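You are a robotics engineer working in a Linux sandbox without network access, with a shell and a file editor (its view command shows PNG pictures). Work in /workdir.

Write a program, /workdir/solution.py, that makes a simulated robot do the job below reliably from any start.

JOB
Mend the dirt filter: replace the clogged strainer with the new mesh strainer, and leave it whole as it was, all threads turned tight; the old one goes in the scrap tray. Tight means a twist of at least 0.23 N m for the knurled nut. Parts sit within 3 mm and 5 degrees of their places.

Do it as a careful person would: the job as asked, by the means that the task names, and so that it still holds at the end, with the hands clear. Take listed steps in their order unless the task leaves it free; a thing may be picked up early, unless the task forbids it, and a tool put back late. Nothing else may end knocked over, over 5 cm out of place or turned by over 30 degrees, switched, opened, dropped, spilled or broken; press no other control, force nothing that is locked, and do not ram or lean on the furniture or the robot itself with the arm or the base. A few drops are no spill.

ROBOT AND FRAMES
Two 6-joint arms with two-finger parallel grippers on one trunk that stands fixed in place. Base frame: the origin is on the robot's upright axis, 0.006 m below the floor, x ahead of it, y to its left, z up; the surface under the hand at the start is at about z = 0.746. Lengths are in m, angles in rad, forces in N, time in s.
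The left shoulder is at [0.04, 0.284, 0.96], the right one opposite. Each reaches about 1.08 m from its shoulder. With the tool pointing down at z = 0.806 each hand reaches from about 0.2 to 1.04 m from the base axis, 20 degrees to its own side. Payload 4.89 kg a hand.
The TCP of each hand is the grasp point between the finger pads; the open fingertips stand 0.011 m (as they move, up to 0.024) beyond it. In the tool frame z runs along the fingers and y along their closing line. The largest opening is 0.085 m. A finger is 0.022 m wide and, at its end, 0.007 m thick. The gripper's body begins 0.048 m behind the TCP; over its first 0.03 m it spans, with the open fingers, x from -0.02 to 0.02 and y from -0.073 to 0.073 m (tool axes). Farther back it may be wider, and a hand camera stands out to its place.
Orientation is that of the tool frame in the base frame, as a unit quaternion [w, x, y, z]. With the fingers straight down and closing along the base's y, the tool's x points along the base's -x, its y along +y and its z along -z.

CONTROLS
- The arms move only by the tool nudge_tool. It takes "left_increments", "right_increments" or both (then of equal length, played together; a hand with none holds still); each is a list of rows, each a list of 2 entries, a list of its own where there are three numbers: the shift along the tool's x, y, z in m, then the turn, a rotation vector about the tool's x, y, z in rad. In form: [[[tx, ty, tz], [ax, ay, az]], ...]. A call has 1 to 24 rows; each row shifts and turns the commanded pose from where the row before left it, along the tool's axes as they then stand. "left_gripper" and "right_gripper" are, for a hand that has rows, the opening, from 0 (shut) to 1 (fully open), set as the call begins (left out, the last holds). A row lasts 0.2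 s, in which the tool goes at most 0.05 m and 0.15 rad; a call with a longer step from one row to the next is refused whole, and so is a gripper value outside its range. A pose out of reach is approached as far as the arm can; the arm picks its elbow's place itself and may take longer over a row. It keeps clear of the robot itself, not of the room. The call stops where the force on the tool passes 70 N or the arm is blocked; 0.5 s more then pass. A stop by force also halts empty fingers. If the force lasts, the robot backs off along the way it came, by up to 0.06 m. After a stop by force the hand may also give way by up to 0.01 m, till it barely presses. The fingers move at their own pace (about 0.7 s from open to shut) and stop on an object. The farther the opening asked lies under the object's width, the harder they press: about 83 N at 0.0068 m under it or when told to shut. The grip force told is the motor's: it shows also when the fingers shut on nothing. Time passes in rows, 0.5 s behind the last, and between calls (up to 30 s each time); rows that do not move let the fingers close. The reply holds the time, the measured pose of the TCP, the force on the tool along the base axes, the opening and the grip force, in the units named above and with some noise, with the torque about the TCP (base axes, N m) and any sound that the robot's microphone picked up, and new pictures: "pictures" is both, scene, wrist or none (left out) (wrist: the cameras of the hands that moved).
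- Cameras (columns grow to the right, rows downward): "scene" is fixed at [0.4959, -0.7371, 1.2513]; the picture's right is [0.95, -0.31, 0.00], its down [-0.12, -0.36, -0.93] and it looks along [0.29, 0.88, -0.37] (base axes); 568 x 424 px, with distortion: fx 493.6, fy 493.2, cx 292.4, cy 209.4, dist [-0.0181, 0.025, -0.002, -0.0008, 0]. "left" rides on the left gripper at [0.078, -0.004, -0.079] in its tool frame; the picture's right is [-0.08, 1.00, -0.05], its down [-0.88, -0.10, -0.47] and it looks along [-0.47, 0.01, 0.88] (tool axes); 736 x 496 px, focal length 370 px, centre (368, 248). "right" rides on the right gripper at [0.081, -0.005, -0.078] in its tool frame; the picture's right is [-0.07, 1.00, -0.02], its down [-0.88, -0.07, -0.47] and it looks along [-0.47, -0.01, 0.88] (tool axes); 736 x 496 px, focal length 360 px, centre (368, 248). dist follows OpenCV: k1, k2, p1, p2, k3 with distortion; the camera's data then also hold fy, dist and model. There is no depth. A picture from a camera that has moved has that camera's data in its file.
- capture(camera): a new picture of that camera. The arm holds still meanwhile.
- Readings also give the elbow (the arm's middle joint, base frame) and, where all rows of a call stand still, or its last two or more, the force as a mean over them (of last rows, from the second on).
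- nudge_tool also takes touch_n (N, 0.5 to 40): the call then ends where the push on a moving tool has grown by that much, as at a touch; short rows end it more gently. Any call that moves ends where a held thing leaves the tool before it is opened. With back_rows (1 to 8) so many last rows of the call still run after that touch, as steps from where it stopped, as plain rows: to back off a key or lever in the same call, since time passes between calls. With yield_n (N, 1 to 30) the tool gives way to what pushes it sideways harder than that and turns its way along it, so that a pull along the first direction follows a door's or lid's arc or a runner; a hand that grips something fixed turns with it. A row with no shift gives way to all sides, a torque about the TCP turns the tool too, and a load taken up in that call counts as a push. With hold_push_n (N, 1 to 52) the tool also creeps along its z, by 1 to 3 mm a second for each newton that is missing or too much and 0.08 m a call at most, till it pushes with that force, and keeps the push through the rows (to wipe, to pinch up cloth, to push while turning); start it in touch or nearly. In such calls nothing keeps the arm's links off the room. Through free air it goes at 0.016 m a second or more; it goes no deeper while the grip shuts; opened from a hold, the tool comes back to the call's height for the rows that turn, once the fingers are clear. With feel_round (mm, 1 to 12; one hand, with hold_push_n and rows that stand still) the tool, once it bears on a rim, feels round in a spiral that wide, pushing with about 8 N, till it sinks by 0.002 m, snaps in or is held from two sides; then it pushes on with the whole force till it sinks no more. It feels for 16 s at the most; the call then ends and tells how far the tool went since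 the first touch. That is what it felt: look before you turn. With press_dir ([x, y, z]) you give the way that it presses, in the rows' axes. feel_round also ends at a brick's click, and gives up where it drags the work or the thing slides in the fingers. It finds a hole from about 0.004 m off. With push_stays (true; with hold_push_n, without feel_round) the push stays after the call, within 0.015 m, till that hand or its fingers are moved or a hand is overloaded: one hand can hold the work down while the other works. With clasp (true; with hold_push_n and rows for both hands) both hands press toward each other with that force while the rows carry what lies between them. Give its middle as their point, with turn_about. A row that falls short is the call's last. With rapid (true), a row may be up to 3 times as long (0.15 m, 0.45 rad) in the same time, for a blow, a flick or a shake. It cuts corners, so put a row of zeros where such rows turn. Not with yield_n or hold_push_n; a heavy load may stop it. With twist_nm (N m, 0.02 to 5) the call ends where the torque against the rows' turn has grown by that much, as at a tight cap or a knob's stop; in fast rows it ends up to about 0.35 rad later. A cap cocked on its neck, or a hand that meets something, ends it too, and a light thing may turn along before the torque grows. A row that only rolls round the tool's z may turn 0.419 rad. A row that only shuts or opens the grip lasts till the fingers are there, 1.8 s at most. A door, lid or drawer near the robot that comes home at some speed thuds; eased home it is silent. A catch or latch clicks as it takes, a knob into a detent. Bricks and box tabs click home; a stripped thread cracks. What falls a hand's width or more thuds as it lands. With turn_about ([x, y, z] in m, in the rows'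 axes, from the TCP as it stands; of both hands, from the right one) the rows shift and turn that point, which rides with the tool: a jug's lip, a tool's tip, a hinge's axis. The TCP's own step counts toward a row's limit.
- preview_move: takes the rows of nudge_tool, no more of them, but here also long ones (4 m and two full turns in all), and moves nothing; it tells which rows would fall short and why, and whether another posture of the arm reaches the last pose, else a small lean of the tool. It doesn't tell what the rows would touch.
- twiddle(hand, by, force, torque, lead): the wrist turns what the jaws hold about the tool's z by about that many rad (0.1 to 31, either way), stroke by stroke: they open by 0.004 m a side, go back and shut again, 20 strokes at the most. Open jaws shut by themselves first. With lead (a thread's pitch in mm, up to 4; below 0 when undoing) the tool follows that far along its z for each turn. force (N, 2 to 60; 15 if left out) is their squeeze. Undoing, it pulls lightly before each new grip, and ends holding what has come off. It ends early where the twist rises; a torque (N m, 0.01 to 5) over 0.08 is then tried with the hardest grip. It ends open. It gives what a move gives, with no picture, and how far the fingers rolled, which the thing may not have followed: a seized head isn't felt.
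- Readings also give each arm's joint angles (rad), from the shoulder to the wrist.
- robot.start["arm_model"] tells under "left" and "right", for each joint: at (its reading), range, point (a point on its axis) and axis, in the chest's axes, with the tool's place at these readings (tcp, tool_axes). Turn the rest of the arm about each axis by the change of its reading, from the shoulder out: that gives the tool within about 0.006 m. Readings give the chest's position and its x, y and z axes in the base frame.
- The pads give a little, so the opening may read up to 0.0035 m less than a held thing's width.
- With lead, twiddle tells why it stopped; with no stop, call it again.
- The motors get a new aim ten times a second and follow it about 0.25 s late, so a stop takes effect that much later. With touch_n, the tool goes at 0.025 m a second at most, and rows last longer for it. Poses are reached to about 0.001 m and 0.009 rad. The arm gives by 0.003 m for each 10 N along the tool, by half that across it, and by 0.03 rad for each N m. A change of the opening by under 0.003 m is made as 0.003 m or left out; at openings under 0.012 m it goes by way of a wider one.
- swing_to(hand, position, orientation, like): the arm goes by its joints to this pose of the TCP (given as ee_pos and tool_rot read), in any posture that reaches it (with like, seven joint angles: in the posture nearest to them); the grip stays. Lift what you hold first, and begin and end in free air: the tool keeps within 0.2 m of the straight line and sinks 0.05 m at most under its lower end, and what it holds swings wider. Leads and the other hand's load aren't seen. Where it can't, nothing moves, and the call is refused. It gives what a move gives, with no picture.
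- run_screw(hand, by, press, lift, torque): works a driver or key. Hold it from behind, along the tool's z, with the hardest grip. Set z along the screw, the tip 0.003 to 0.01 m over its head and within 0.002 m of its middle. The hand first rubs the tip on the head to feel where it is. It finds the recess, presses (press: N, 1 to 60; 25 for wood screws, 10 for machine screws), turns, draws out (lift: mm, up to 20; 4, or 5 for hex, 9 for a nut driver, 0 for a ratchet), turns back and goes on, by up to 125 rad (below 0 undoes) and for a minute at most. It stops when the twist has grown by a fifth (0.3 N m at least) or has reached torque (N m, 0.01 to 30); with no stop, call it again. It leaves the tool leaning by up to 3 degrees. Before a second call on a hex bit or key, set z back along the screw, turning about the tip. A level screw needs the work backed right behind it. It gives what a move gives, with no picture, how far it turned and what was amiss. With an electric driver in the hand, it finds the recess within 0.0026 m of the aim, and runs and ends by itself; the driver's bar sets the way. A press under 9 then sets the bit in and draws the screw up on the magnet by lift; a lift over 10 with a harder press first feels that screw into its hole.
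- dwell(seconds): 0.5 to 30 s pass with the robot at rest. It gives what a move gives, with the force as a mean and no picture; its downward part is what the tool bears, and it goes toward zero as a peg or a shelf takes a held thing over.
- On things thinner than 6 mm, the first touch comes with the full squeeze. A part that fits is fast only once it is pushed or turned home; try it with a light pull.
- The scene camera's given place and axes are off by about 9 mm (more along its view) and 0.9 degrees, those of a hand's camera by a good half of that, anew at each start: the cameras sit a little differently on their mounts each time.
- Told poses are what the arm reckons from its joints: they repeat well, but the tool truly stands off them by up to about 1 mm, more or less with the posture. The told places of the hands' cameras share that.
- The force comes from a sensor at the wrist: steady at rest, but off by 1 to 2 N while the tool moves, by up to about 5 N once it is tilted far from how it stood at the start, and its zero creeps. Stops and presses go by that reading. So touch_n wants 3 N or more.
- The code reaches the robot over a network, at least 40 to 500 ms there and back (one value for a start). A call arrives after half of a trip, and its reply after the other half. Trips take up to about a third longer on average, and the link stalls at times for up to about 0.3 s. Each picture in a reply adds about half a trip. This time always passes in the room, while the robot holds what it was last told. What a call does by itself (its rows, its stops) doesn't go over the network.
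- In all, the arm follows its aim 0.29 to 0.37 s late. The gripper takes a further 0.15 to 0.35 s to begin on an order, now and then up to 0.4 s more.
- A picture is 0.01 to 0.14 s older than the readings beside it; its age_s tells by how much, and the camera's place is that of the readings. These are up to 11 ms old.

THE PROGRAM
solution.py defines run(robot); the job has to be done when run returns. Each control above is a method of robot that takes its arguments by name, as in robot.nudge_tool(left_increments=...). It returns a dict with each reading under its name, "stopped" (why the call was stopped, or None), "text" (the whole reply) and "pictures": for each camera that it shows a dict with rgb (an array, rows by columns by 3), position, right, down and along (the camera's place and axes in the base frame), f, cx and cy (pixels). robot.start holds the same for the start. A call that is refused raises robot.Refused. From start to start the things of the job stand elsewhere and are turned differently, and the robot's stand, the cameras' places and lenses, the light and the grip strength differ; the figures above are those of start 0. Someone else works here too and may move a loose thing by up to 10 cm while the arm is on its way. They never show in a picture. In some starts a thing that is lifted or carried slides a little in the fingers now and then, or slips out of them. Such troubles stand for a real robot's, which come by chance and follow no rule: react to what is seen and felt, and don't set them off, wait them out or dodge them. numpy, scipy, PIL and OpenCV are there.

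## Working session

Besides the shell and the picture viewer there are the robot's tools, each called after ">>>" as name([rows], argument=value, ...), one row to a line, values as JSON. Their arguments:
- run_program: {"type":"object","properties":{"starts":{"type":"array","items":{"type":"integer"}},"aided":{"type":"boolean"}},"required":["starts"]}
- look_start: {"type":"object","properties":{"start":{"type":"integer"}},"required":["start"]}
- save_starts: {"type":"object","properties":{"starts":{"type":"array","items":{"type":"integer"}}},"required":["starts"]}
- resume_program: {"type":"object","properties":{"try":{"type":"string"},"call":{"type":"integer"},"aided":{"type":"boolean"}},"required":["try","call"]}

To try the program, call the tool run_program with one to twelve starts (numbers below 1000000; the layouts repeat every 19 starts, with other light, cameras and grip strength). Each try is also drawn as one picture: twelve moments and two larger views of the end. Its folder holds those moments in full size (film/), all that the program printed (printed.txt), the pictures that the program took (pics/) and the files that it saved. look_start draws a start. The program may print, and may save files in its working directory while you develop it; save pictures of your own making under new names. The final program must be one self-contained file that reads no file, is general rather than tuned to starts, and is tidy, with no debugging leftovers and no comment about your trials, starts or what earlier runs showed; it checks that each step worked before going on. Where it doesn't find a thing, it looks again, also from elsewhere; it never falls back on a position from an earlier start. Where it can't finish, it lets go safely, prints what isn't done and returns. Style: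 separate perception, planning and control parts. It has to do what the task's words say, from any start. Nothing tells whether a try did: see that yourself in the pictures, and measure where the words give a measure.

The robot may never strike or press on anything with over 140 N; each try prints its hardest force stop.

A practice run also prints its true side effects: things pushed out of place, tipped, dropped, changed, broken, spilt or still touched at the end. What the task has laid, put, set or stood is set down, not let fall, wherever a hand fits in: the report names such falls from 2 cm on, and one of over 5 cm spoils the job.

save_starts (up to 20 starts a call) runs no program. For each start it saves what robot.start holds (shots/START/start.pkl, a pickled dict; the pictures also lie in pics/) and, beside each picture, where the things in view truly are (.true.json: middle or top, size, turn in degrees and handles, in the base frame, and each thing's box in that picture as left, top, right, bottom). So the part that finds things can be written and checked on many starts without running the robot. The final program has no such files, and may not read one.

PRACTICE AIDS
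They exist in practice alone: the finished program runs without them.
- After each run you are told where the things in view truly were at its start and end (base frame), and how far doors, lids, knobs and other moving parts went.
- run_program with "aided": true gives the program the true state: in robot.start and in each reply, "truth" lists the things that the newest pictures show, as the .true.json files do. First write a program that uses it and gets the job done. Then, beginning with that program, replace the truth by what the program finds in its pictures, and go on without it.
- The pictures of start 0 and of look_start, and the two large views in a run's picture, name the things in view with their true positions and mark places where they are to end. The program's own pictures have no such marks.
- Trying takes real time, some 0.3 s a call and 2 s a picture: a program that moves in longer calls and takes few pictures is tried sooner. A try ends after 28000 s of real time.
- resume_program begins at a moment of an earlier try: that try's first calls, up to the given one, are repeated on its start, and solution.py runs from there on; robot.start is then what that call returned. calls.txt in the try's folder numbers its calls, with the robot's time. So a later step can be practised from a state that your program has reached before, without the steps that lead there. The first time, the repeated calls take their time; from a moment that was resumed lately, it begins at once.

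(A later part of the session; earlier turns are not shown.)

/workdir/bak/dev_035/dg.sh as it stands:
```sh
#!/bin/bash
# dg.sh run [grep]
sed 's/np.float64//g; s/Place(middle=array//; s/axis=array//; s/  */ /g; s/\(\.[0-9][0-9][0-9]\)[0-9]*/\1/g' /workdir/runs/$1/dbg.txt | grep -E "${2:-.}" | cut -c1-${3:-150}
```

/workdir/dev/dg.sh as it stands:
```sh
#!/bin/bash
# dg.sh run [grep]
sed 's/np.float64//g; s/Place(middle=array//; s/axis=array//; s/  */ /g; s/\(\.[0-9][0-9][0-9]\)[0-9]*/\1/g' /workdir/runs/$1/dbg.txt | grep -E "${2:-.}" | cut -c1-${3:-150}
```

```bash
cd /workdir/dev; cat p2a_view.py kin.py
```

```text
# ======================================================================================
# Perception
# ======================================================================================

AS_EXPECTED, FAIRLY_SURE, SURE, CERTAIN = 0.4, 0.55, 0.7, 0.78


def ramp(value, low, high):
    return np.clip((value - low) / (high - low), 0, 1).astype(np.float32)


def blur(image, sigma):
    return cv2.GaussianBlur(image, (0, 0), sigma)


def sample(image, pixels):
    """Values of an image between its pixels; zero outside it."""
    flat = np.clip(pixels.reshape(-1, 2), -1e4, 1e4).astype(np.float32)
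    padded = np.resize(flat, (len(flat) // 512 + 1, 512, 2))
    values = cv2.remap(image, padded, None, cv2.INTER_LINEAR)
    return values.reshape(-1, *image.shape[2:])[:len(flat)].reshape(pixels.shape[:-1] + image.shape[2:])


class Mount:
    """How the hand camera truly sits, as a shift and a turn in its told axes."""

    def __init__(self):
        self.set(np.zeros(6))

    def set(self, error):
        self.error, self.shift, self.turn = error, error[:3], turn(error[3:])


class View:
    """A picture of the hand camera with the hand's pose.

    Its colours are relative to the table's, as seen at the given points or else in most of the picture.
    """

    BINS = 8

    def __init__(self, picture, mount, pos, rot, gap, table=np.zeros((0, 3))):
        self.picture, self.mount, self.pos, self.rot, self.gap = picture, mount, pos, rot, gap
        self.told_eye = np.array(picture["position"], float)
        self.told_axes = np.column_stack([picture[k] for k in ("right", "down", "along")])
        self.focal = np.array([picture["f"], picture.get("fy", picture["f"])], float)
        self.centre = np.array([picture["cx"], picture["cy"]]) - 0.5
        rgb = np.ascontiguousarray(picture["rgb"])
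        if picture.get("dist") is not None:
            lens = np.diag([*self.focal, 1.0])
            lens[:2, 2] = self.centre
            rgb = cv2.undistort(rgb, lens, np.array(picture["dist"], float))
        self.clear = np.zeros(rgb.shape[:2], np.float32)
        self.clear[3:-3, 3:-3] = 1
        self._hide_fingers()
        self.lowest = -np.inf
        self.likes = {}
        pixels = self.project(table[np.linalg.norm((table - pos)[:, :2], axis=1) < 0.3])
        pixels = pixels[sample(self.clear, pixels) > 0.99] if len(pixels) else pixels
        shades = sample(rgb, pixels) if len(pixels) > 200 else rgb[self.clear > 0][::7]
        self.rgb = (rgb / np.maximum(np.median(shades, axis=0), 8)).astype(np.float32)
        self.edge_maps, self.bare = self._edge_maps(), self._bare()

    def anew(self):
        """The same picture, with the fingers masked by the mount as it is known now."""
        return View(self.picture, self.mount, self.pos, self.rot, self.gap)

    def without(self, *hulls, below=-np.inf):
        """The same picture, heedless of what these bodies hide and of edges below a height."""
        view = copy(self)
        view.lowest = below
        for hull in hulls:
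            view.clear = view.clear * ~self.shadow(hull, 1)
        return view

    @property
    def eye(self):
        return self.told_eye + self.told_axes @ self.mount.shift

    @property
    def axes(self):
        return self.told_axes @ self.mount.turn

    def project(self, points):
        local = (points - self.eye) @ self.axes
        return local[..., :2] / np.maximum(local[..., 2:], 1e-3) * self.focal + self.centre

    def ray(self, pixels):
        flat = (np.asarray(pixels) - self.centre) / self.focal
        return unit(np.concatenate([flat, np.ones_like(flat[..., :1])], -1) @ self.axes.T)

    def on_level(self, pixels, z):
        ray = self.ray(pixels)
        return self.eye + ray * (z - self.eye[2]) / np.minimum(ray[..., 2:], -1e-3)

    def shadow(self, points, grow=0):
        """The pixels covered by the hull of some points."""
        mask = np.zeros(self.clear.shape, np.uint8)
        hull = cv2.convexHull(np.clip(self.project(points), -9999, 9999).round().astype(np.int32))
        cv2.fillConvexPoly(mask, hull, 1)
        return cv2.dilate(mask, np.ones((2 * grow + 1,) * 2, np.uint8)) > 0

    def _hide_fingers(self):
        tip, inner = fingertip(self.gap), self.gap / 2
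        pad = box_corners([-0.011, 0.011], [inner, inner + 0.0075], [tip, tip - 0.038])
        back = np.vstack([box_corners([-0.008, 0.008], [inner + 0.007, inner + 0.013], [tip - 0.003]),
                          box_corners([-0.01, 0.01], [inner + 0.007, inner + 0.018], [tip - 0.04])])
        links = np.vstack([box_corners([-0.02, 0.02], [inner + 0.003, inner + 0.013], [tip - 0.039]),
                           box_corners([-0.014, 0.014], [inner + 0.03], [tip - 0.05]),
                           box_corners([-0.02, 0.02], [0.007, 0.064], [-0.08])])
        for side in (-1, 1):
            for body in (pad, back, links):
                self.clear[self.shadow(self.pos + (body * [1, side, 1]) @ self.rot.T, 3)] = 0

    def likeness(self, colour):
        """How much each pixel looks like a part of this colour, from 0 to 1."""
        if colour not in self.likes:
            self.likes[colour] = cv2.convertScaleAbs(self._likeness(colour), alpha=255)
        return self.likes[colour] * (self.clear / 255)

    def _likeness(self, colour):
        r, g, b = cv2.split(blur(self.rgb, 0.8))
        high, low = np.maximum(np.maximum(r, g), b) + 0.1, np.minimum(np.minimum(r, g), b) + 0.1
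        grey = ramp(low / high, 0.6, 0.75)
        if colour == "brass":
            like = ramp((np.minimum(r, g) - b) / high, 0.16, 0.28)
        elif colour == "red":
            like = ramp((r - g - np.maximum(g - b, 0)) / high, 0.25, 0.4)
        elif colour == "blue":
            like = ramp((b - r) / high, 0.15, 0.3)
        elif colour == "brown":
            like = ramp((r - b) / high, 0.08, 0.2) * ramp(-g, -0.8, -0.6) * ramp(-(r - g) / high, -0.5, -0.38)
        elif colour == "dark":
            like = ramp(-g, -0.75, -0.6) * grey
        elif colour == "paper":
            like = ramp(g, 1.15, 1.3) * grey
        else:
            rough = np.sqrt(blur((g - blur(g, 2)) ** 2, 2))
            like = ramp(rough, 0.05, 0.12) * cv2.erode(grey, np.ones((5, 5), np.uint8))
        return like

    def _edge_maps(self):
        """For each of a few directions, how near each pixel is to an edge facing that way, from 0 to 255."""
        logs = blur(np.log(self.rgb + 0.35), 0.8)
        dx, dy = (cv2.Sobel(logs, cv2.CV_32F, *order) / 8 for order in ((1, 0), (0, 1)))
        xx, yy, xy = (dx * dx).mean(2), (dy * dy).mean(2), (dx * dy).mean(2)
        strength = np.sqrt(xx + yy)
        crest = ramp(strength, 0.01, 0.035) * ramp(strength / (cv2.dilate(strength, None) + 1e-6), 0.5, 0.9)
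        facing = 0.5 * np.arctan2(2 * xy, xx - yy)
        maps = (cv2.dilate(crest * self.clear * cv2.pow(np.cos(facing - np.float32(angle)), 12), None)
                for angle in np.arange(self.BINS) * np.pi / self.BINS)
        return np.stack([cv2.convertScaleAbs(blur(edges, 1.0), alpha=255) for edges in maps])

    def _bare(self):
        """The pixels that show the bare table: the largest smooth patch of its colour."""
        logs = blur(np.log(self.rgb + 0.35), 1.2)
        slope = np.sqrt(sum((cv2.Sobel(logs, cv2.CV_32F, *order) / 8) ** 2 for order in ((1, 0), (0, 1))).mean(2))
        light = blur(self.rgb, 1.2).mean(2)
        smooth = ((slope < max(0.011, 3.5 * np.median(slope))) & (np.ptp(logs, axis=2) < 0.13)
                  & (light > 0.45) & (light < 1.45) & (self.clear > 0))
        rough, _ = ndimage.label(~smooth)
        smooth |= np.bincount(rough.ravel())[rough] < 12
        disc = cv2.getStructuringElement(cv2.MORPH_ELLIPSE, (9, 9))
        patches, _ = ndimage.label(cv2.erode(smooth.astype(np.uint8), disc))
        largest = 1 + np.bincount(patches.ravel(), minlength=2)[1:].argmax()
        return cv2.dilate((patches == largest).astype(np.uint8), disc).astype(np.float32)


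OUTLINE, CREASE, BORE = range(3)


def visible_edges(shape, place, view, count=64):
    """Points on the part's edges in sight, the way each edge faces in the picture, and its kind."""
    frame = np.array([*frame_round(place.axis), place.axis])
    eye = frame @ (view.eye - place.middle)
    angles = (np.arange(count) + 0.5) * 2 * np.pi / count
    spokes = np.column_stack([np.cos(angles), np.sin(angles), 0 * angles])
    rounds = np.cross(UP, spokes)
    found = []

    def add(points, tangents, outwards, kinds, keep, drum):
        for radius, foot, top in np.delete(shape.drums, drum, 0):
            path = points + unit(eye - points) * np.linspace(0.001, 0.05, 30)[:, None, None]
            keep = keep & ~((np.hypot(path[..., 0], path[..., 1]) < radius)
                            & (path[..., 2] > foot) & (path[..., 2] < top)).any(0)
        found.append(np.column_stack([points, tangents + 0 * points, outwards + 0 * points,
                                      kinds + 0 * keep])[keep])

    for i, (radius, foot, top) in enumerate(shape.drums):
        wall = spokes @ eye > radius
        for z, side in ((foot, -1), (top, 1)):
            last = not 0 <= i + side < len(shape.drums)
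            if not last and shape.drums[i + side, 0] > radius:
                add(radius * spokes + z * UP, rounds, spokes, CREASE, wall & (shape.drums[i + side, 0] > 1.1 * radius), i)
                continue
            face = side * (eye[2] - z) > 0
            add(radius * spokes + z * UP, rounds, spokes + side * UP * (not face),
                np.where(wall & face, CREASE, OUTLINE), wall | face, i)
            if last and side * (eye[2] - z) > 0.2 * np.linalg.norm(eye):
                bore, every_other = shape.bores[int(side > 0)], np.arange(count) % 2 == 0
                add(bore * spokes + z * UP, rounds, spokes, BORE, every_other, i)
                for mark in shape.marks[shape.marks > bore]:
                    add(mark * spokes + z * UP, rounds, spokes, OUTLINE, every_other, i)
        if np.hypot(*eye[:2]) > radius:
            heights = np.linspace(foot, top, int((top - foot) / 0.004) + 2)[1:-1, None]
            for side in (-1, 1):
                spoke = level(np.arctan2(eye[1], eye[0]) + side * np.arccos(radius / np.hypot(*eye[:2])))
                add(radius * spoke + heights * UP, UP, spoke, OUTLINE, np.ones(len(heights), bool), i)
    found = np.vstack(found)
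    points = place.middle + found[:, :3] @ frame
    pixels = view.project(points)
    normals = unit(view.project(points + 1e-4 * found[:, 3:6] @ frame) - pixels)[:, ::-1] * [1, -1]
    normals *= np.sign(((view.project(points + 1e-4 * found[:, 6:9] @ frame) - pixels) * normals).sum(1))[:, None]
    seen = (sample(view.clear, pixels) > 0.99) & (points[:, 2] > view.lowest)
    return points[seen], normals[seen], found[seen, 9].astype(int)


def nearest_edges(view, pixels, normals, kinds, reach):
    """Where the picture has an edge along each normal, and how sure each is."""
    steps = np.arange(-reach - 1, reach + 1.01, 0.25)
    spots = pixels[:, None] + normals[:, None] * steps[:, None]
    profile = sample(view.rgb, spots)
    change = ndimage.gaussian_filter1d(profile, 3, axis=1, order=1, mode="nearest") * 4
    strength = np.sqrt((change ** 2).mean(2))
    strength[kinds == BORE] *= change[kinds == BORE].sum(2) > 0
    contrast = strength / (profile.mean(2) + 0.35)
    peak = (strength >= np.roll(strength, 1, 1)) & (strength > np.roll(strength, -1, 1)) & (np.abs(steps) <= reach)
    merit = peak * sample(view.clear, spots) * np.sqrt(contrast) * np.exp(-0.7 * (steps / reach) ** 2)
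    rows, best = np.arange(len(pixels)), np.clip(merit.argmax(1), 1, len(steps) - 2)
    before, here, after = (strength[rows, best + k] for k in (-1, 0, 1))
    offset = steps[best] + 0.125 * np.clip((after - before) / np.maximum(2 * here - before - after, 1e-9), -1, 1)
    return pixels + normals * offset[:, None], ramp(contrast[rows, best], 0.008, 0.03) * (merit[rows, best] > 0)


class EdgeMatch:
    """A part's edges paired with those of one picture."""

    WEIGHT = np.array([1.0, 0.4, 1.5])

    def __init__(self, shape, place, view, reach):
        self.view = view
        points, self.normals, self.kinds = visible_edges(shape, place, view)
        self.spokes = points - place.middle
        self.pixels, self.sure = nearest_edges(view, view.project(points), self.normals, self.kinds, reach)

    def misses(self, middle, change):
        """The misses in pixels. A bore counts by its centre, since blur changes its seeming size."""
        misses = ((self.view.project(middle + self.spokes @ change.T) - self.pixels) * self.normals).sum(1)
        bore = (self.kinds == BORE) & (self.sure > 0.5)
        if bore.sum() > 20:
            misses[bore] -= np.clip(misses[bore].mean(), -1.5, 1.5)
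        return misses

    def residuals(self, middle, change):
        return self.misses(middle, change) * self.sure * self.WEIGHT[self.kinds]

    def agreement(self, middle, change):
        """How well the picture bears out each point of outline and bore."""
        allowed = 0.6 + 0.0005 * self.view.focal[0] / np.linalg.norm(self.view.eye - middle)
        return (self.sure * (np.abs(self.misses(middle, change)) < allowed))[self.kinds != CREASE]


def fit_place(shape, place, views, shifts=(X, Y), turns=(), sized=False, reaches=(5, 3, 2)):
    """Fit a part to pictures along the given shifts and turns, and in size if asked.

    Gives the place, the share of its edges that the pictures bear out, and the size factor.
    """
    shifts, turns, size = np.reshape(shifts, (-1, 3)), np.reshape(turns, (-1, 3)), 1.0

    def changed(v):
        return (place.middle + 1e-3 * v[:len(shifts)] @ shifts,
                turn(0.02 * v[len(shifts):-1] @ turns) * (1 + 0.01 * v[-1] * sized))

    def residuals(v):
        return np.concatenate([match.residuals(*changed(v)) for match in matches] + [0.1 * v])

    for reach in reaches:
        matches = [EdgeMatch(shape.scaled(size), place, view, reach) for view in views]
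        best = least_squares(residuals, np.zeros(len(shifts) + len(turns) + 1), loss="cauchy",
                             f_scale=reach / 4, max_nfev=15).x
        middle, change = changed(best)
        place, size = Place(middle, unit(change @ place.axis)), size * np.linalg.norm(change[0])
    agree = np.concatenate([match.agreement(middle, change) for match in matches])
    return place, agree.sum() / max(len(agree), 25), size


def nut_tops(view):
    """Pixels that may be the middle of the nut's top: dark spots in brass with red nearby."""
    brass = view.likeness("brass") * blur(view.rgb[..., 0], 0.8)
    bright = brass > np.maximum(0.72 * cv2.dilate(brass, np.ones((41, 41), np.uint8)), 0.6)
    red_near = cv2.dilate(blur(view.likeness("red"), 1.5), np.ones((141, 141), np.uint8)) > 0.6
    labels, count = ndimage.label(ndimage.binary_fill_holes(bright) & ~bright & red_near)
    index = [i for i in range(1, count + 1) if (labels == i).sum() >= 8]
    return np.reshape(ndimage.center_of_mass(labels > 0, labels, index), (-1, 2))[:, ::-1]


def find_nut_top(views):
    """The top of the nut on the whole filter, roughly, from two or more views; or None."""
    spots = [nut_tops(view) for view in views]
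    best, best_score = None, 1.05
    for i, j in combinations(range(len(views)), 2):
        for a, b in product(views[i].ray(spots[i]), views[j].ray(spots[j])):
            if a @ b > 0.985:
                continue
            far = np.linalg.lstsq(np.column_stack([a, -b]), views[j].eye - views[i].eye, rcond=None)[0]
            point = (views[i].eye + far[0] * a + views[j].eye + far[1] * b) / 2
            score = 0.0
            for view, pixels in zip(views, spots):
                miss = np.linalg.norm(pixels - view.project(point), axis=1)
                if min(far) > 0.1 and len(miss) and miss.min() < 18:
                    top = view.on_level(pixels[miss.argmin()], point[2])
                    score += stack_likeness(view, top)
            if score > best_score:
                best, best_score = point, score
    return best


def stack_likeness(view, top):
    """How well the picture shows nut, ring and bowl under this point."""
    covered, shares = view.clear < 0.5, []
    for name in ("nut", "ring", "bowl"):
        shape = SHAPES[name]
        drop = SEAT["nut"] + 2 * SHAPES["nut"].half - SEAT[name] - shape.half
        mask = view.shadow(hull_points(shape, Place(top - drop * UP, UP)))
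        shares.append(view.likeness(shape.colour)[mask & ~covered].sum() / max((mask & ~covered).sum(), 20))
        covered |= mask
    return float(np.prod(ramp(np.array(shares), 0.1, np.array([0.6, 0.35, 0.6]))))


def calibrate(mount, views, top, felt=False):
    """Set the mount's error from views all round the nut. Gives the nut's top and the miss in pixels.

    The top's height is kept if it has been felt.
    """
    def shifted(v):
        return top + 1e-3 * v[6:] * [1, 1, not felt]

    def residuals(v):
        mount.set(v[:6] * [1e-3, 1e-3, 1e-3, 2e-3, 2e-3, 2e-3])
        misses = [(view.project(shifted(v)) - pixel) * (0.3 if felt and view.rot[2, 2] > -0.99 else 1.0)
                  for view, pixel in seen]
        return np.concatenate(misses + [0.04 * v[:6]])

    spots, best = [nut_tops(view) for view in views], np.zeros(9)
    for loss, softness in (("soft_l1", 10), ("soft_l1", 1), ("cauchy", 1), ("cauchy", 0.5)):
        seen = []
        for view, pixels in zip(views, spots):
            away = np.linalg.norm(pixels - view.project(shifted(best)), axis=1)
            if len(away) and away.min() < 90:
                seen.append((view, bore_centre(view, pixels[away.argmin()], shifted(best)[2])))
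        if len(seen) < 2:
            raise Trouble("the nut is not in sight from above the filter")
        best = least_squares(residuals, best, loss=loss, f_scale=softness).x
    return shifted(best), np.percentile(np.abs(residuals(best)[:-6]), 70)


def bore_centre(view, pixel, z):
    """The exact pixel of the middle of the nut's bore, from a rough one."""
    nut = SHAPES["nut"]
    for reach in (3, 2):
        match = EdgeMatch(nut, Place(view.on_level(pixel, z) - nut.half * UP, UP), view, reach)
        rim = view.on_level(match.pixels[(match.kinds == BORE) & (match.sure > 0.5)], z)[:, :2]
        if len(rim) > 12:
            circle = least_squares(lambda c: np.linalg.norm(rim - c[:2], axis=1) - c[2],
                                   [*rim.mean(0), nut.bores[1]], loss="cauchy", f_scale=1e-4).x
            pixel = view.project(at_height(circle, z))
    return pixel


# ======================================================================================
# Planning
# ======================================================================================

class Kinematics:
    """Reach and wrist roll of one arm, from the link lengths in its model."""

    ROLL_LIMIT = 2.95

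    def __init__(self, start, side):
        model = start["arm_model"][side]
        origin, axes = np.array(start["chest position"]), np.array(start["chest axes"])
        joints = origin + np.array(model["point"]) @ axes
        tcp = origin + np.array(model["tcp"]) @ axes
        along = np.array(model["tool_axes"][2]) @ axes
        across = np.array(model["axis"][1]) @ axes
        self.base = joints[0]
        self.span = sum(np.linalg.norm(np.cross(joints[b] - joints[a], across))
                        for a, b in ((1, 3), (3, 4)))
        self.hand = (tcp - joints[5]) @ along
        wrist = tcp - self.hand * along
        self.neck = np.linalg.norm(wrist - joints[5])
        self.offset = (wrist - self.base) @ across

    def heading(self, point):
        """Heading of the arm's plane with the wrist over this point."""
        x, y = point[:2] - self.base[:2]
        return np.arctan2(y, x) - np.arcsin(np.clip(self.offset / np.hypot(x, y), -1, 1))

    def posture(self, pos, along):
        """The tool's axes at zero roll, the wrist's place and the place of the forearm's end."""
        wrist = pos - self.hand * along
        across = level(self.heading(wrist) + np.pi / 2)
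        out = unit(np.cross(along, across))
        neutral = np.column_stack([-out, np.cross(out, along), along])
        return neutral, wrist, wrist - self.offset * across - self.neck * out

    def roll(self, pos, rot):
        local = self.posture(pos, rot[:, 2])[0].T @ rot[:, 0]
        return np.arctan2(local[1], local[0])

    def slack(self, pos, rot):
        """How much farther the arm could stretch."""
        return self.span - np.linalg.norm(self.posture(pos, rot[:, 2])[2] - self.base)

    def reaches(self, pos, rot, spare=0.008):
        return spare < self.slack(pos, rot) < 0.55 and abs(self.roll(pos, rot)) < self.ROLL_LIMIT

    def between(self, start, goal, count):
        """Poses along a straight line that roll the wrist the way its joint allows."""
        rolls = self.roll(*start), self.roll(*goal)
        poses = []
        for t in np.linspace(0, 1, count + 1):
            pos = (1 - t) * start[0] + t * goal[0]
            along = unit((1 - t) * start[1][:, 2] + t * goal[1][:, 2])
            poses.append((pos, self.posture(pos, along)[0] @ turn(UP * np.interp(t, (0, 1), rolls))))
        return poses

    def steps(self, start, goal, step):
        """Such poses, at most step metres apart and turning by no more than a row may."""
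        count = max(1, int(np.ceil(np.linalg.norm(goal[0] - start[0]) / step)),
                    int(abs(self.roll(*goal) - self.roll(*start)) / 0.2))
        while count < 300:
            poses = self.between(start, goal, count)
            if max(np.linalg.norm(rotvec(a[1].T @ b[1])) for a, b in zip(poses, poses[1:])) < 0.13:
                return poses
            count += 1 + count // 8
        raise Trouble("the wrist cannot turn that way")
```

```bash
cd /workdir/dev; ./dg.sh 039_start70 'DROP|TROUBLE|JUMP|search|closer|hold |missed|on rod|felt|set down' 210 | tail -80; cat /workdir/runs/039_start70/printed.txt | tail -20
```

```text
[187 435s] set down nut [-0.157 0.647 -0.004] ([ 0.578, -0.1 , 0.750]), ([-0.001, -0.000, 1. ]))
[201 467s] closer nut ([ 0.578, -0.099, 0.750]), ([ 0.000, -0.005, 1. ])) 0.900 ERR [-0.6 -0.2 -0.1] tilt 0/0
[206 482s] felt bowl -1.063
[218 507s] on rod bowl with ring -0.047 0.957 ERR [-0.3 -0. 6. ] tilt 0/0
[225 519s] hold bowl [-0. 0.1 24.6] 0.89 seen [-0.453 -0.023 0.380] 0 0.054 17.1 ERR [-0.8 -0. 6.1] tilt 0/0
[229 529s] DROP bowl [-0.080 0.061 0.131]
[229 529s] TROUBLE the part slipped out of the fingers
[238 550s] on rod bowl with ring 0 0 ERR [ 64.4 -52. 49.1] tilt 0/0
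[247 565s] search bowl with ring ([ 0.624, -0.032, 0.789]), ([-0.02 , -0.017 , 0.999])) 0.692 ERR [-14.1 0.4 5.6] tilt 2/0
[257 620s] closer bowl with ring ([ 0.639, -0.037, 0.773]), ([-0.059, 0.229 , -0.971])) 0.482 ERR [ 0.2 -4.3 -10.5] tilt 166/0
[266 664s] search bowl with ring ([ 0.636, -0.079, 0.790]), ([0., 0., 1.])) 0.092 ERR [ -2.5 -46.7 6.1] tilt 0/0
[275 710s] search bowl with ring ([ 0.626, -0.033, 0.789]), ([-0.053, 0.009, 0.998])) 0.689 ERR [-12.9 -0.7 5.8] tilt 3/0
[285 767s] closer bowl with ring ([ 0.644, -0.037, 0.774]), ([-0.218, 0.095, -0.971])) 0.465 ERR [ 5.3 -4.3 -9.5] tilt 166/0
[294 812s] search bowl ([ 0.639, -0.033, 0.785]), ([-0.019, 0.000, 0.999])) 0.745 ERR [ 0.2 -0.3 1.5] tilt 1/0
[304 869s] closer bowl with ring ([ 0.623 , -0.033, 0.789]), ([ 0.000, -0.005, 1. ])) 0.664 ERR [-16. -0.6 5.9] tilt 0/0
[313 913s] search bowl with ring ([ 0.636, -0.028, 0.773]), ([ 0.152, -0.220, -0.963])) 0.547 ERR [ -2.4 4.2 -10.8] tilt 164/0
[324 971s] closer bowl with ring ([ 0.623, -0.033, 0.79 ]), ([0.000, 0.000, 1. ])) 0.687 ERR [-15.9 -0.7 6. ] tilt 0/0
[333 1016s] search bowl with ring ([ 0.633, -0.032, 0.790]), ([-0.183, -0.002, 0.983 ])) 0.495 ERR [-5.2 0.9 6.3] tilt 11/0
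[343 1072s] closer bowl with ring ([ 0.651, -0.042, 0.773]), ([-0.568, 0.407, -0.714])) 0.511 ERR [ 12.2 -9.4 -10.6] tilt 136/0
[352 1118s] search bowl ([ 0.735, -0.142, 0.786]), ([ 0.865, 0.129, -0.483])) 0.299 ERR [ 96.7 -109.3 2.6] tilt 119/0
[363 1176s] closer bowl ([ 0.743, -0.119, 0.784]), ([-0.663, 0.703, 0.253])) 0.085 ERR [104.3 -86.9 0.7] tilt 75/0
[372 1220s] search bowl ([ 0.666, -0.084, 0.827]), ([-0.96 , -0.279, 0.012])) 0.644 ERR [ 27.7 -51.8 43.5] tilt 89/0
[382 1268s] closer bowl with ring ([ 0.664, -0.053, 0.780]), ([ 0.755 , -0.604, 0.253])) 0.531 ERR [ 25.7 -20.9 -3.1] tilt 75/0
[393 1323s] on rod insert 0.030 0.965 ERR [ 0.2 0.1 -0.3] tilt 0/0
[401 1336s] hold insert [-0. 0. 23.5] 0.85 seen [-0.254 -0.017 0.341] 4.337e-19 0.023 17.1 ERR [ 0. -0.3 -0.3] tilt 0/0
[410 1348s] on rod old strainer 0.897 0.892 ERR [-0.2 -0.6 0.4] tilt 0/0
[417 1362s] set down insert [0.367 0.295 0.298] ([ 0.678, -0.24 , 0.753]), ([-0.002, -0.000, 1. ]))
[432 1392s] on rod old strainer -0.304 0.894 ERR [ 0.4 -0.2 -0.8] tilt 0/0
[441 1408s] hold old strainer [ 0.3 0.3 35.3] 0.79 seen [-1.5 -0.2 2.4] 2.168e-19 0.035 17.5 ERR [ 0.1 -0.7 -0.5] tilt 0/0
[443 1413s] DROP old strainer [-0.000 0.000 0.222]
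[443 1413s] TROUBLE the part slipped out of the fingers
[453 1436s] on rod old strainer 0.036 0.894 ERR [-0.3 -0. -0.4] tilt 0/0
[464 1460s] on rod old strainer 0.074 0.901 ERR [-0.5 0.2 -0.4] tilt 0/0
[473 1475s] hold old strainer [ 0.3 -0.1 36.1] 0.87 seen [-1.7 -0.1 2.6] 0 0.034 16.8 ERR [-1.1 0.1 -0.5] tilt 0/0
[477 1484s] DROP old strainer [0.015 0.071 0.154]
[477 1484s] TROUBLE the part slipped out of the fingers
[487 1506s] on rod old strainer 11.13 0.183 ERR [-66.7 -74.7 65.7] tilt 0/90
[496 1520s] search old strainer ([ 0.771, -0.009, 0.759]), ([ 0.941, -0.335, -0.012])) 0.878 ERR [ 0.7 0.4 -0.6] tilt 91/90
[506 1549s] closer old strainer ([ 0.771 , -0.01 , 0.759]), ([ 0.940, -0.340, -0.008])) 0.868 ERR [ 0. 0. -0.5] tilt 90/90
[526 1586s] hold old strainer [20.4 -0.1 15.5] 0.83 seen [-0.101 -0.015 0.434] 0 0.034 17.4 ERR [ 0.1 -0.4 -0.5] tilt 90/90
[533 1600s] set down old strainer [-0.489 -0.189 -0.504] ([0.748, 0.127, 0.763]), ([ 0.940, -0.340, -0.002]))
[547 1632s] closer old strainer ([0.748, 0.128, 0.764 ]), ([ 0.943, -0.332 , -0.001])) 0.822 ERR [ 0.4 -0.6 -1. ] tilt 90/90
[576 1682s] hold new strainer [ 0.5 -0.1 35.5] 0.93 seen [-1.8 -0. 2. ] -5.421e-20 0.035 17.2 ERR [-0.9 -0.8 -0.2] tilt 0/0
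[600 1733s] on rod new strainer -0.347 0.925 ERR [-0.5 -0.4 -0.8] tilt 0/0
[604 1742s] felt new strainer -0.120
[623 1773s] hold insert [ 0.5 0.1 23.2] 1.0 seen [-0.308 -0.020 0.352] 1.735e-18 0.023 17.4 ERR [-0.3 -0.2 0.1] tilt 0/0
[644 1818s] on rod insert 0.136 0.971 ERR [-0.5 0.1 -0.2] tilt 0/0
[648 1827s] felt insert -0.102
[667 1855s] JUMP magnet ring since 661 [0.623, -0.034, 0.832] -> [1.098, 0.225, 0.764] 83
[667 1855s] hold bowl [-0.5 0. 25.6] 0.27 seen [-11. 0.2 -12.1] -4.337e-19 0.052 17.3 ERR [-16.2 -4.6 6.1] tilt 0/0
[703 1935s] TROUBLE the bowl does not go down the rod
[713 1954s] set down bowl [0.9 0.3 7.6] ([ 0.803, -0.215 , 0.790]), ([-0.001, -0.000, 1. ]))
[722 1970s] set down bowl [-0. -0.9 7.7] ([ 0.563, -0.2 , 0.790]), ([-0.001, -0.000, 1. ]))
[736 2000s] closer bowl ([ 0.537, -0.209, 0.783]), ([0., 0., 1.])) 0.876 ERR [-101.9 -179.1 -0.7] tilt 0/0
[745 2025s] search bowl ([ 0.537, -0.208, 0.783]), ([-0.008, -0.005, 0.999])) 0.869 ERR [-101.1 -178.3 -0.1] tilt 1/0
[755 2060s] closer bowl ([ 0.591 , -0.228, 0.783]), ([-0.006, 0.000, 1. ])) 0.909 ERR [ -48. -198.4 -0.4] tilt 0/0
[763 2090s] on rod ring 0 0 ERR [-394.6 -310. 110.1] tilt 0/83
[772 2104s] search ring ([ 0.906, -0.056 , 0.805]), ([ 0.043, -0.078, 0.995])) 0.829 ERR [-191.5 -281. 41.7] tilt 5/83
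[782 2132s] closer ring ([ 0.908, -0.055, 0.799]), ([ 0.454, -0.009, 0.890])) 0.648 ERR [-189.7 -280.9 35.6] tilt 27/83
[791 2154s] search ring ([ 0.908, -0.055, 0.804]), ([ 0.064, -0.049, 0.996])) 0.862 ERR [-189.5 -280.8 40.3] tilt 5/83
[801 2183s] closer ring ([ 0.908, -0.055, 0.800]), ([ 0.310, -0.021, 0.950])) 0.607 ERR [-189.2 -280.6 36.5] tilt 18/83
[810 2205s] search ring ([ 0.909, -0.054, 0.803]), ([ 0.126, -0.163, 0.978])) 0.694 ERR [-188.7 -279.1 39.6] tilt 12/83
[820 2237s] closer ring ([ 0.901, -0.058, 0.810]), ([0.949 , 0.195, 0.247])) 0.530 ERR [-196.4 -283.6 46.2] tilt 76/83
[829 2260s] search ring ([1.101, 0.256, 0.749]), ([0., 0., 1.])) 0.894 ERR [ 3.8 31.3 -14.9] tilt 0/83
[840 2289s] closer ring ([1.096 , 0.252, 0.749]), ([0., 0., 1.])) 0.876 ERR [ -2. 27.6 -14.9] tilt 0/83
[860 2321s] hold bowl [ 0.6 -0. 33. ] 0.94 seen [-0.723 -0.042 0.545] -2.168e-19 0.054 17.9 ERR [ -48.5 -198.1 -0.7] tilt 0/0
[887 2375s] on rod bowl 0.464 0.953 ERR [ 65. -54.8 42.7] tilt 0/0
[891 2384s] felt bowl 0.064
[904 2405s] search ring ([1.098 , 0.254 , 0.749]), ([0., 0., 1.])) 0.819 ERR [ -0. 29. -14.9] tilt 0/83
[914 2432s] closer ring ([1.096 , 0.252, 0.749]), ([0., 0., 1.])) 0.869 ERR [ -2. 27.7 -14.9] tilt 0/83
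[923 2446s] search ring ([1.098, 0.253, 0.749]), ([0., 0., 1.])) 0.765 ERR [ 0.1 28.9 -14.9] tilt 0/83
[933 2477s] closer ring ([1.096, 0.252, 0.749]), ([0., 0., 1.])) 0.883 ERR [ -1.8 27.7 -14.9] tilt 0/83
[942 2491s] search ring ([1.098, 0.254 , 0.749]), ([0., 0., 1.])) 0.781 ERR [ 0.3 29. -14.9] tilt 0/83
[952 2518s] closer ring ([1.095, 0.252, 0.749]), ([0., 0., 1.])) 0.889 ERR [ -2.1 27.7 -14.9] tilt 0/83
[961 2532s] search ring ([1.098, 0.254, 0.749]), ([0., 0., 1.])) 0.793 ERR [ 0.2 29.2 -14.9] tilt 0/83
[971 2559s] closer ring ([1.096, 0.252, 0.749]), ([0., 0., 1.])) 0.872 ERR [ -1.7 27.7 -14.9] tilt 0/83
[980 2573s] search ring ([1.098, 0.254 , 0.749]), ([0., 0., 1.])) 0.849 ERR [ 0.2 29. -14.9] tilt 0/83
[990 2599s] closer ring ([1.096 , 0.252, 0.749]), ([0., 0., 1.])) 0.889 ERR [ -2. 27.8 -14.9] tilt 0/83
[999 2613s] search ring ([1.098, 0.254, 0.749]), ([0., 0., 1.])) 0.783 ERR [ 0.4 29.1 -14.9] tilt 0/83
[1009 2640s] closer ring ([1.096, 0.252, 0.749]), ([0., 0., 1.])) 0.903 ERR [ -1.9 27.5 -14.9] tilt 0/83
Trouble: the part slipped out of the fingers.
Trouble: the part slipped out of the fingers.
Trouble: the part slipped out of the fingers.
Trouble: the part slipped out of the fingers.
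Trouble: the bowl does not go down the rod.
Stopped: the ring cannot be stood up where the fingers get at it. Not done: fit the ring; screw the nut on tight.
```

```bash
cd /workdir/dev; cat x_e.py; cat dg.sh dr.sh lg.sh cv.py; ./dg.sh 037_start40 'table|set down|calib|scale' 260 | head -20
```

```text
def run(robot):
    arm=Arm(robot,'right'); c=arm.pos.copy()
    for i in range(22):
        arm.screw(c,0.035,0.0); t=[]
        for k in range(4):
            arm.rest(); t.append(arm.torque[2])
        if i%3==0: SPY.capture(camera='right')
        print(i,'roll %.1f'%np.degrees(arm.kin.roll(arm.pos,arm.rot)),np.array(t),arm.squeeze,SPY.T['knurled nut']['yaw'] if i%3==0 else '')
        if np.mean(t)>1.0: break
    arm.jaws(0.046); SPY.capture(camera='right'); print(SPY.T['knurled nut']['yaw'])
    print(robot.dwell(seconds=1)['text'])
#!/bin/bash
# dg.sh run [grep]
sed 's/np.float64//g; s/Place(middle=array//; s/axis=array//; s/  */ /g; s/\(\.[0-9][0-9][0-9]\)[0-9]*/\1/g' /workdir/runs/$1/dbg.txt | grep -E "${2:-.}" | cut -c1-${3:-150}
#!/bin/bash
# dr.sh run a b [regex]
./dg.sh $1 "${4:-.}" 170 | awk -v a=$2 -v b=$3 '{n=substr($1,2)+0} n>=a && n<=b'
#!/bin/bash
# lg.sh run a b
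awk -v a=$2 -v b=$3 '($1+0)>=a && ($1+0)<=b' /workdir/runs/$1/log.txt | sed "s/'right_increments'/n/; s/'left_increments'/L/; s/'right_gripper': \(....\)[0-9]*/g \1/" | cut -c1-170
from lib import *
import sys
ims=[]
for a in sys.argv[1:]:
    r,ks=a.split(':'); R=Run(r)
    for k in ks.split(','):
        n=max(n for n in R.ns if n<=int(k)); im=R.d(n)['pic']['rgb'].copy(); cv2.putText(im,f'{r} {n}',(5,25),0,0.8,(255,255,0),2); ims.append(im)
sheet(ims,3 if len(ims)>4 else 2,'a.png',0.6 if len(ims)>4 else 0.8)
[31 47s] calib [ 0.632 -0.092 0.917] 0.198 [ 4.7 -5.5 -3. 4.8 2.1 20.5]
[34 54s] calib [ 0.632 -0.092 0.917] 0.147 [(0.004), (-0.006), (-0.003), (0.002), (0.004), (0.015)]
[34 54s] scale 1.073
[58 100s] table 0.75 0.748 1.061 Block(foot=array([0.629, 0.134, 0.75 ]), heading=(1.570), half=array([0.072, 0.057]), height=0.03, rounding=0.0) Block(foot=array([ 1.01 , -0.290, 0.75 ]), heading=(1.089), half=array([0.09 , 0.282]), height=(0.25), rounding=0.
[128 259s] set down nut [0.615 0.915 0.268] ([ 0.507, -0.092, 0.758]), ([ 0.001, -0.001, 1. ]))
[162 318s] set down bowl [ 1.5 -0.3 0. ] ([0.497, 0.012, 0.801]), ([0.000, 0.000, 1. ]))
[200 372s] set down insert [ 0.257 0.864 -0.003] ([ 0.627, -0.257, 0.761]), ([-0.001, -0.000, 1. ]))
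[232 423s] set down old strainer [0.568 0.468 0.508] ([0.629, 0.134, 0.785]), ([0.001, 0.000, 1. ]))
```

```bash
cd /workdir/dev; python3 cv.py 039_start70:247,251,257,658,661,667; ./lg.sh 039_start70 655 722
```

```text
656 t1840.0 p[0.6234, -0.0342, 0.8601] f[-0.6, 0.0, 0.1] tz0.04 gap0.0732 0.1 {'touch_n': 5, n: 2} off [-0.6  0.3  0.7] [ 1. -4.  3.] | 
657 t1841.5 p[0.6235, -0.0342, 0.8602] f[-0.5, 0.1, 0.0] tz0.04 gap0.0732 0.0 {n: 2} off [-0.7  0.3  0.6] [ 0. -2.  3.] | 
659 t1845.3 p[0.6236, -0.0343, 0.8153] f[0.0, 1.2, 0.1] tz0.05 gap0.0732 0.0 {'touch_n': 5, n: 10} off [-0.6  0.3  0.5] [ 1. -4.  3.] | 
660 t1846.7 p[0.6236, -0.0343, 0.8155] f[-0.3, 1.3, 0.0] tz0.05 gap0.0732 0.0 {n: 2} off [-0.6  0.3  0.3] [ 0. -2.  3.] | 
662 t1848.8 p[0.6236, -0.0343, 0.8155] f[-0.4, 1.3, -0.1] tz0.05 gap0.0732 0.0 {'touch_n': 5, n: 1} off [-1.   0.3  0.3] [ 0. -2.  3.] | 
663 t1850.0 p[0.6236, -0.0343, 0.8155] f[-0.3, 1.1, 0.0] tz0.04 gap0.0732 0.0 {n: 1} off [-1.   0.3  0.3] [ 0. -2.  3.] | 
664 t1851.2 p[0.6224, -0.0337, 0.8156] f[-0.6, 0.9, -0.2] tz0.04 gap0.0732 0.1 {n: 1} off [-0.4 -0.2  0.2] [ 0. -2.  3.] | 
665 t1853.3 p[0.6223, -0.0348, 0.8158] f[0.2, 0.7, -0.2] tz0.04 gap0.0524 17.3 {n: 1, g 0.58} off [-0.3  0.9 -0. ] [ 0. -2.  3.] | 
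666 t1854.7 p[0.6223, -0.0348, 0.8157] f[-0.5, 0.0, 0.3] tz0.03 gap0.0524 17.3 {n: 2} off [-0.3  0.9  0.1] [ 0. -2.  3.] | 
668 t1857.2 p[0.6224, -0.0343, 0.842] f[-0.4, 0.7, -0.9] tz0.01 gap0.0524 17.7 {n: 2} off [-0.4  0.4  0. ] [ 1. -4.  3.] | 
669 t1860.8 p[0.7029, -0.0855, 0.9779] f[-0.1, 0.1, -0.5] tz0.03 gap0.0524 17.4 {n: 13} off [0.  0.4 0.1] [-0. -0.  3.] | 
670 t1862.2 p[0.7029, -0.0855, 0.9776] f[-0.2, 0.1, -0.9] tz0.03 gap0.0524 17.0 {n: 2} off [0.  0.4 0.4] [-0. -0.  3.] | 
672 t1864.5 p[0.7028, -0.0855, 0.9731] f[0.0, 1.2, -0.2] tz0.03 gap0.0524 17.1 {n: 1} off [0.1 0.4 0.9] [ 0. -2.  3.] | 
673 t1865.9 p[0.7029, -0.0855, 0.9733] f[-0.1, 1.1, -0.1] tz0.04 gap0.0524 17.3 {n: 2} off [0.  0.4 0.7] [-0. -0.  3.] | 
675 t1868.2 p[0.7025, -0.0862, 0.9632] f[-0.4, -0.3, 0.1] tz0.04 gap0.0524 17.0 {n: 1} off [-0.1  0.9  0.4] [-0. -0.  3.] | 
676 t1869.5 p[0.7025, -0.086, 0.9632] f[-0.8, -0.1, 0.3] tz0.04 gap0.0524 17.2 {n: 1} off [-0.1  1.3  0.4] [-0. -0.  3.] | 
677 t1870.8 p[0.7025, -0.0846, 0.9629] f[-0.7, 0.3, -0.2] tz0.03 gap0.0524 17.4 {n: 1} off [-0.1  0.3  0.7] [-0. -0.  3.] | 
678 t1872.1 p[0.7025, -0.0846, 0.9629] f[-0.9, 0.4, -0.2] tz0.03 gap0.0524 17.8 {n: 1} off [-0.1 -0.1  0.7] [-0. -0.  3.] | 
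679 t1875.2 p[0.7027, -0.0855, 0.9332] f[-0.8, 0.9, -0.9] tz0.04 gap0.0524 16.8 {'touch_n': 7, n: 24} off [-0.3  0.8  0. ] [ 0. -2.  3.] | stopped in row 10 (right hand):
680 t1881.0 p[0.6998, -0.087, 0.8851] f[-1.1, 0.1, 0.5] tz0.04 gap0.0521 17.0 {'hold_push_n': 8, 'feel_round': 4, 'press_dir': [-0.0019796887578274074, 1.8563776167940277
681 t1882.5 p[0.6999, -0.0869, 0.8851] f[-1.3, 0.1, 0.5] tz0.03 gap0.0521 16.4 {'touch_n': 7, n: 10} off [-0.1 -0.1  0. ] [-0. -0. -0.] | stopped in row 3 (right hand): t
682 t1883.7 p[0.7, -0.0868, 0.889] f[-0.3, 0.2, -1.2] tz0.02 gap0.0521 17.0 {n: 1} off [-0.2 -0.2  0.1] [-0.  0. -0.] | 
683 t1885.1 p[0.6999, -0.0868, 0.8888] f[-0.4, 0.2, -0.9] tz0.02 gap0.0521 16.8 {n: 2} off [-0.1 -0.2  0.3] [ 0. -2.  0.] | 
685 t1888.1 p[0.7053, -0.0839, 0.889] f[-32.6, -10.6, 6.1] tz0.04 gap0.0536 18.1 {n: 1} off [10.   2.5 -0. ] [ 10. -29.   0.] | 
686 t1890.0 p[0.7081, -0.0838, 0.8887] f[-44.5, -14.8, 8.2] tz0.06 gap0.0549 18.4 {n: 1} off [13.1  3.9 -0.3] [ 15. -30.  -4.] | 
687 t1891.2 p[0.7197, -0.0795, 0.8903] f[-21.4, -5.1, 6.6] tz0.0 gap0.0536 17.8 {n: 1} off [ 5.8  1.1 -2.9] [ 6. -8. -0.] | 
688 t1892.4 p[0.7196, -0.0796, 0.8901] f[-10.6, -1.1, 4.0] tz-0.01 gap0.0536 17.2 {n: 1} off [ 3.3  0.  -2.7] [ 4. -4. -0.] | 
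689 t1894.0 p[0.7185, -0.0799, 0.8868] f[-3.7, -1.2, 0.5] tz0.02 gap0.0536 17.1 {'touch_n': 7, n: 10} off [4.4 0.3 0. ] [ 4. -6. -0.] | stopped in row 3 (right hand): the
690 t1901.5 p[0.7145, -0.0826, 0.8827] f[0.2, 1.0, 1.2] tz0.03 gap0.0536 16.6 {'hold_push_n': 8, 'feel_round': 4, 'press_dir': [-0.012152515787003047, -0.0030667214388618
691 t1903.0 p[0.715, -0.0823, 0.8825] f[0.0, 1.0, 1.4] tz0.04 gap0.0536 17.3 {'touch_n': 7, n: 9} off [-0.5 -0.3  0. ] [ 2. -2.  2.] | stopped in row 3 (right hand): the 
692 t1904.2 p[0.7149, -0.0829, 0.8864] f[-0.2, 1.1, -1.2] tz0.01 gap0.0536 17.6 {n: 1} off [-0.4  0.3  0.1] [-2.  2.  2.] | 
693 t1905.7 p[0.7149, -0.083, 0.8863] f[-0.2, 1.0, -1.0] tz0.01 gap0.0536 17.3 {n: 2} off [-0.4  0.4  0.2] [-2.  2.  2.] | 
695 t1907.8 p[0.7156, -0.0816, 0.8857] f[-1.7, 0.0, -0.5] tz0.03 gap0.0536 17.6 {n: 1} off [-0.3  0.   0.6] [ 1. -6.  2.] | 
696 t1909.6 p[0.7155, -0.0814, 0.8824] f[-0.3, 1.3, 0.3] tz0.04 gap0.0536 17.3 {'touch_n': 7, n: 10} off [-0.2 -0.2  0. ] [ 0. -2.  2.] | stopped in row 4 (right hand): t
697 t1927.2 p[0.715, -0.0815, 0.8824] f[-1.9, 0.7, 6.4] tz0.02 gap0.0536 18.0 {'hold_push_n': 8, 'feel_round': 4, 'press_dir': [-0.0035397147051010255, -0.000440896878959
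698 t1928.8 p[0.7164, -0.0817, 0.8812] f[0.0, 1.1, -1.8] tz0.02 gap0.0536 17.3 {'touch_n': 7, n: 9} off [-1.1  0.1  0. ] [-3. -7. -9.] | stopped in row 3 (right hand): th
699 t1930.1 p[0.716, -0.0817, 0.8849] f[1.7, 1.0, -2.4] tz0.02 gap0.0536 16.9 {n: 1} off [-0.7  0.1  0.3] [-3.  5. -9.] | 
700 t1931.5 p[0.7159, -0.0818, 0.8858] f[1.4, 1.5, -2.1] tz0.01 gap0.0536 17.2 {n: 2} off [-0.6  0.2 -0.6] [-5.  3. -9.] | 
702 t1933.7 p[0.7146, -0.0822, 0.8868] f[-0.2, 1.1, -0.4] tz0.02 gap0.0536 16.7 {n: 1} off [ 0.7  0.8 -0.9] [-3.  2. -8.] | 
703 t1934.9 p[0.7151, -0.0812, 0.8863] f[-0.9, 0.3, -1.6] tz0.03 gap0.0536 17.1 {n: 1} off [ 0.6  0.3 -0.4] [-2. -0. -8.] | 
705 t1939.3 p[0.7153, -0.0812, 0.8866] f[-0.7, 0.5, -1.4] tz0.03 gap0.0536 17.2 {n: 2} off [ 0.4  0.3 -0.7] [-0. -0. -8.] | 
706 t1941.8 p[0.7155, -0.0817, 0.9703] f[-0.4, 0.8, -1.5] tz0.01 gap0.0536 17.4 {n: 7} off [ 0.2  0.8 -1.4] [-2. -0. -8.] | 
707 t1943.3 p[0.7155, -0.0813, 0.9739] f[-0.6, 0.5, -2.1] tz0.02 gap0.0536 17.1 {n: 1} off [ 0.2  0.4 -0. ] [-2. -0. -8.] | 
708 t1947.6 p[0.8162, -0.2115, 0.8235] f[-0.6, 0.2, -0.9] tz0.03 gap0.0536 17.2 {n: 16} off [-1.   0.1  0.1] [-2. -2. -8.] | 
709 t1949.0 p[0.8165, -0.2114, 0.8241] f[-0.2, -0.1, -1.3] tz0.03 gap0.0536 17.5 {n: 2} off [-1.3 -0.  -0.5] [-2. -2. -8.] | 
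711 t1951.2 p[0.8165, -0.2114, 0.8241] f[-0.6, 0.2, -1.4] tz0.02 gap0.0536 17.3 {n: 1} off [-1.3 -0.  -0.5] [-2. -2. -8.] | 
712 t1952.7 p[0.8167, -0.2112, 0.8192] f[-0.3, 0.2, 2.3] tz0.05 gap0.0536 17.7 {'touch_n': 4, n: 2} off [-1.5 -0.2 -1.6] [-2. -2. -8.] | 
713 t1954.3 p[0.8161, -0.2111, 0.8192] f[-0.3, 0.8, 0.4] tz0.04 gap0.0536 17.4 {'touch_n': 4, n: 24} off [-0.5 -0.3  0. ] [-0.  2. -8.] | stopped in row 3 (right hand): t
714 t1955.6 p[0.8161, -0.2111, 0.8231] f[-0.6, 0.6, -0.8] tz0.01 gap0.0536 17.0 {n: 1} off [-0.5 -0.3  0.5] [-0.  2. -8.] | 
715 t1960.5 p[0.5779, -0.1243, 0.8394] f[0.6, 0.1, -1.4] tz0.03 gap0.0536 17.2 {n: 19} off [ 1.1  1.6 -0.1] [ 1. -4. -7.] | 
716 t1961.9 p[0.5781, -0.1245, 0.8392] f[0.9, 0.2, -1.4] tz0.03 gap0.0536 17.3 {n: 2} off [0.8 1.4 0.1] [ 1. -4. -7.] | 
718 t1965.0 p[0.5747, -0.198, 0.8238] f[-0.6, 0.6, -0.5] tz0.01 gap0.0536 17.3 {n: 5} off [ 0.5  1.6 -0.2] [-1. -4. -7.] | 
719 t1966.5 p[0.5748, -0.1977, 0.8236] f[-0.6, 0.8, -0.6] tz0.02 gap0.0536 17.3 {n: 2} off [0.4 0.7 0. ] [-1. -4. -7.] | 
721 t1968.6 p[0.5748, -0.1977, 0.8236] f[-0.4, 0.6, -0.3] tz0.02 gap0.0536 17.2 {n: 1} off [0.4 1.3 0. ] [-1. -4. -7.] | 
722 t1970.4 p[0.5752, -0.1973, 0.8193] f[-0.5, 0.5, 0.7] tz0.03 gap0.0536 17.4 {'touch_n': 4, n: 2} off [0.  0.8 0. ] [-1. -4. -7.] | stopped in row 2 (right hand): the f
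```

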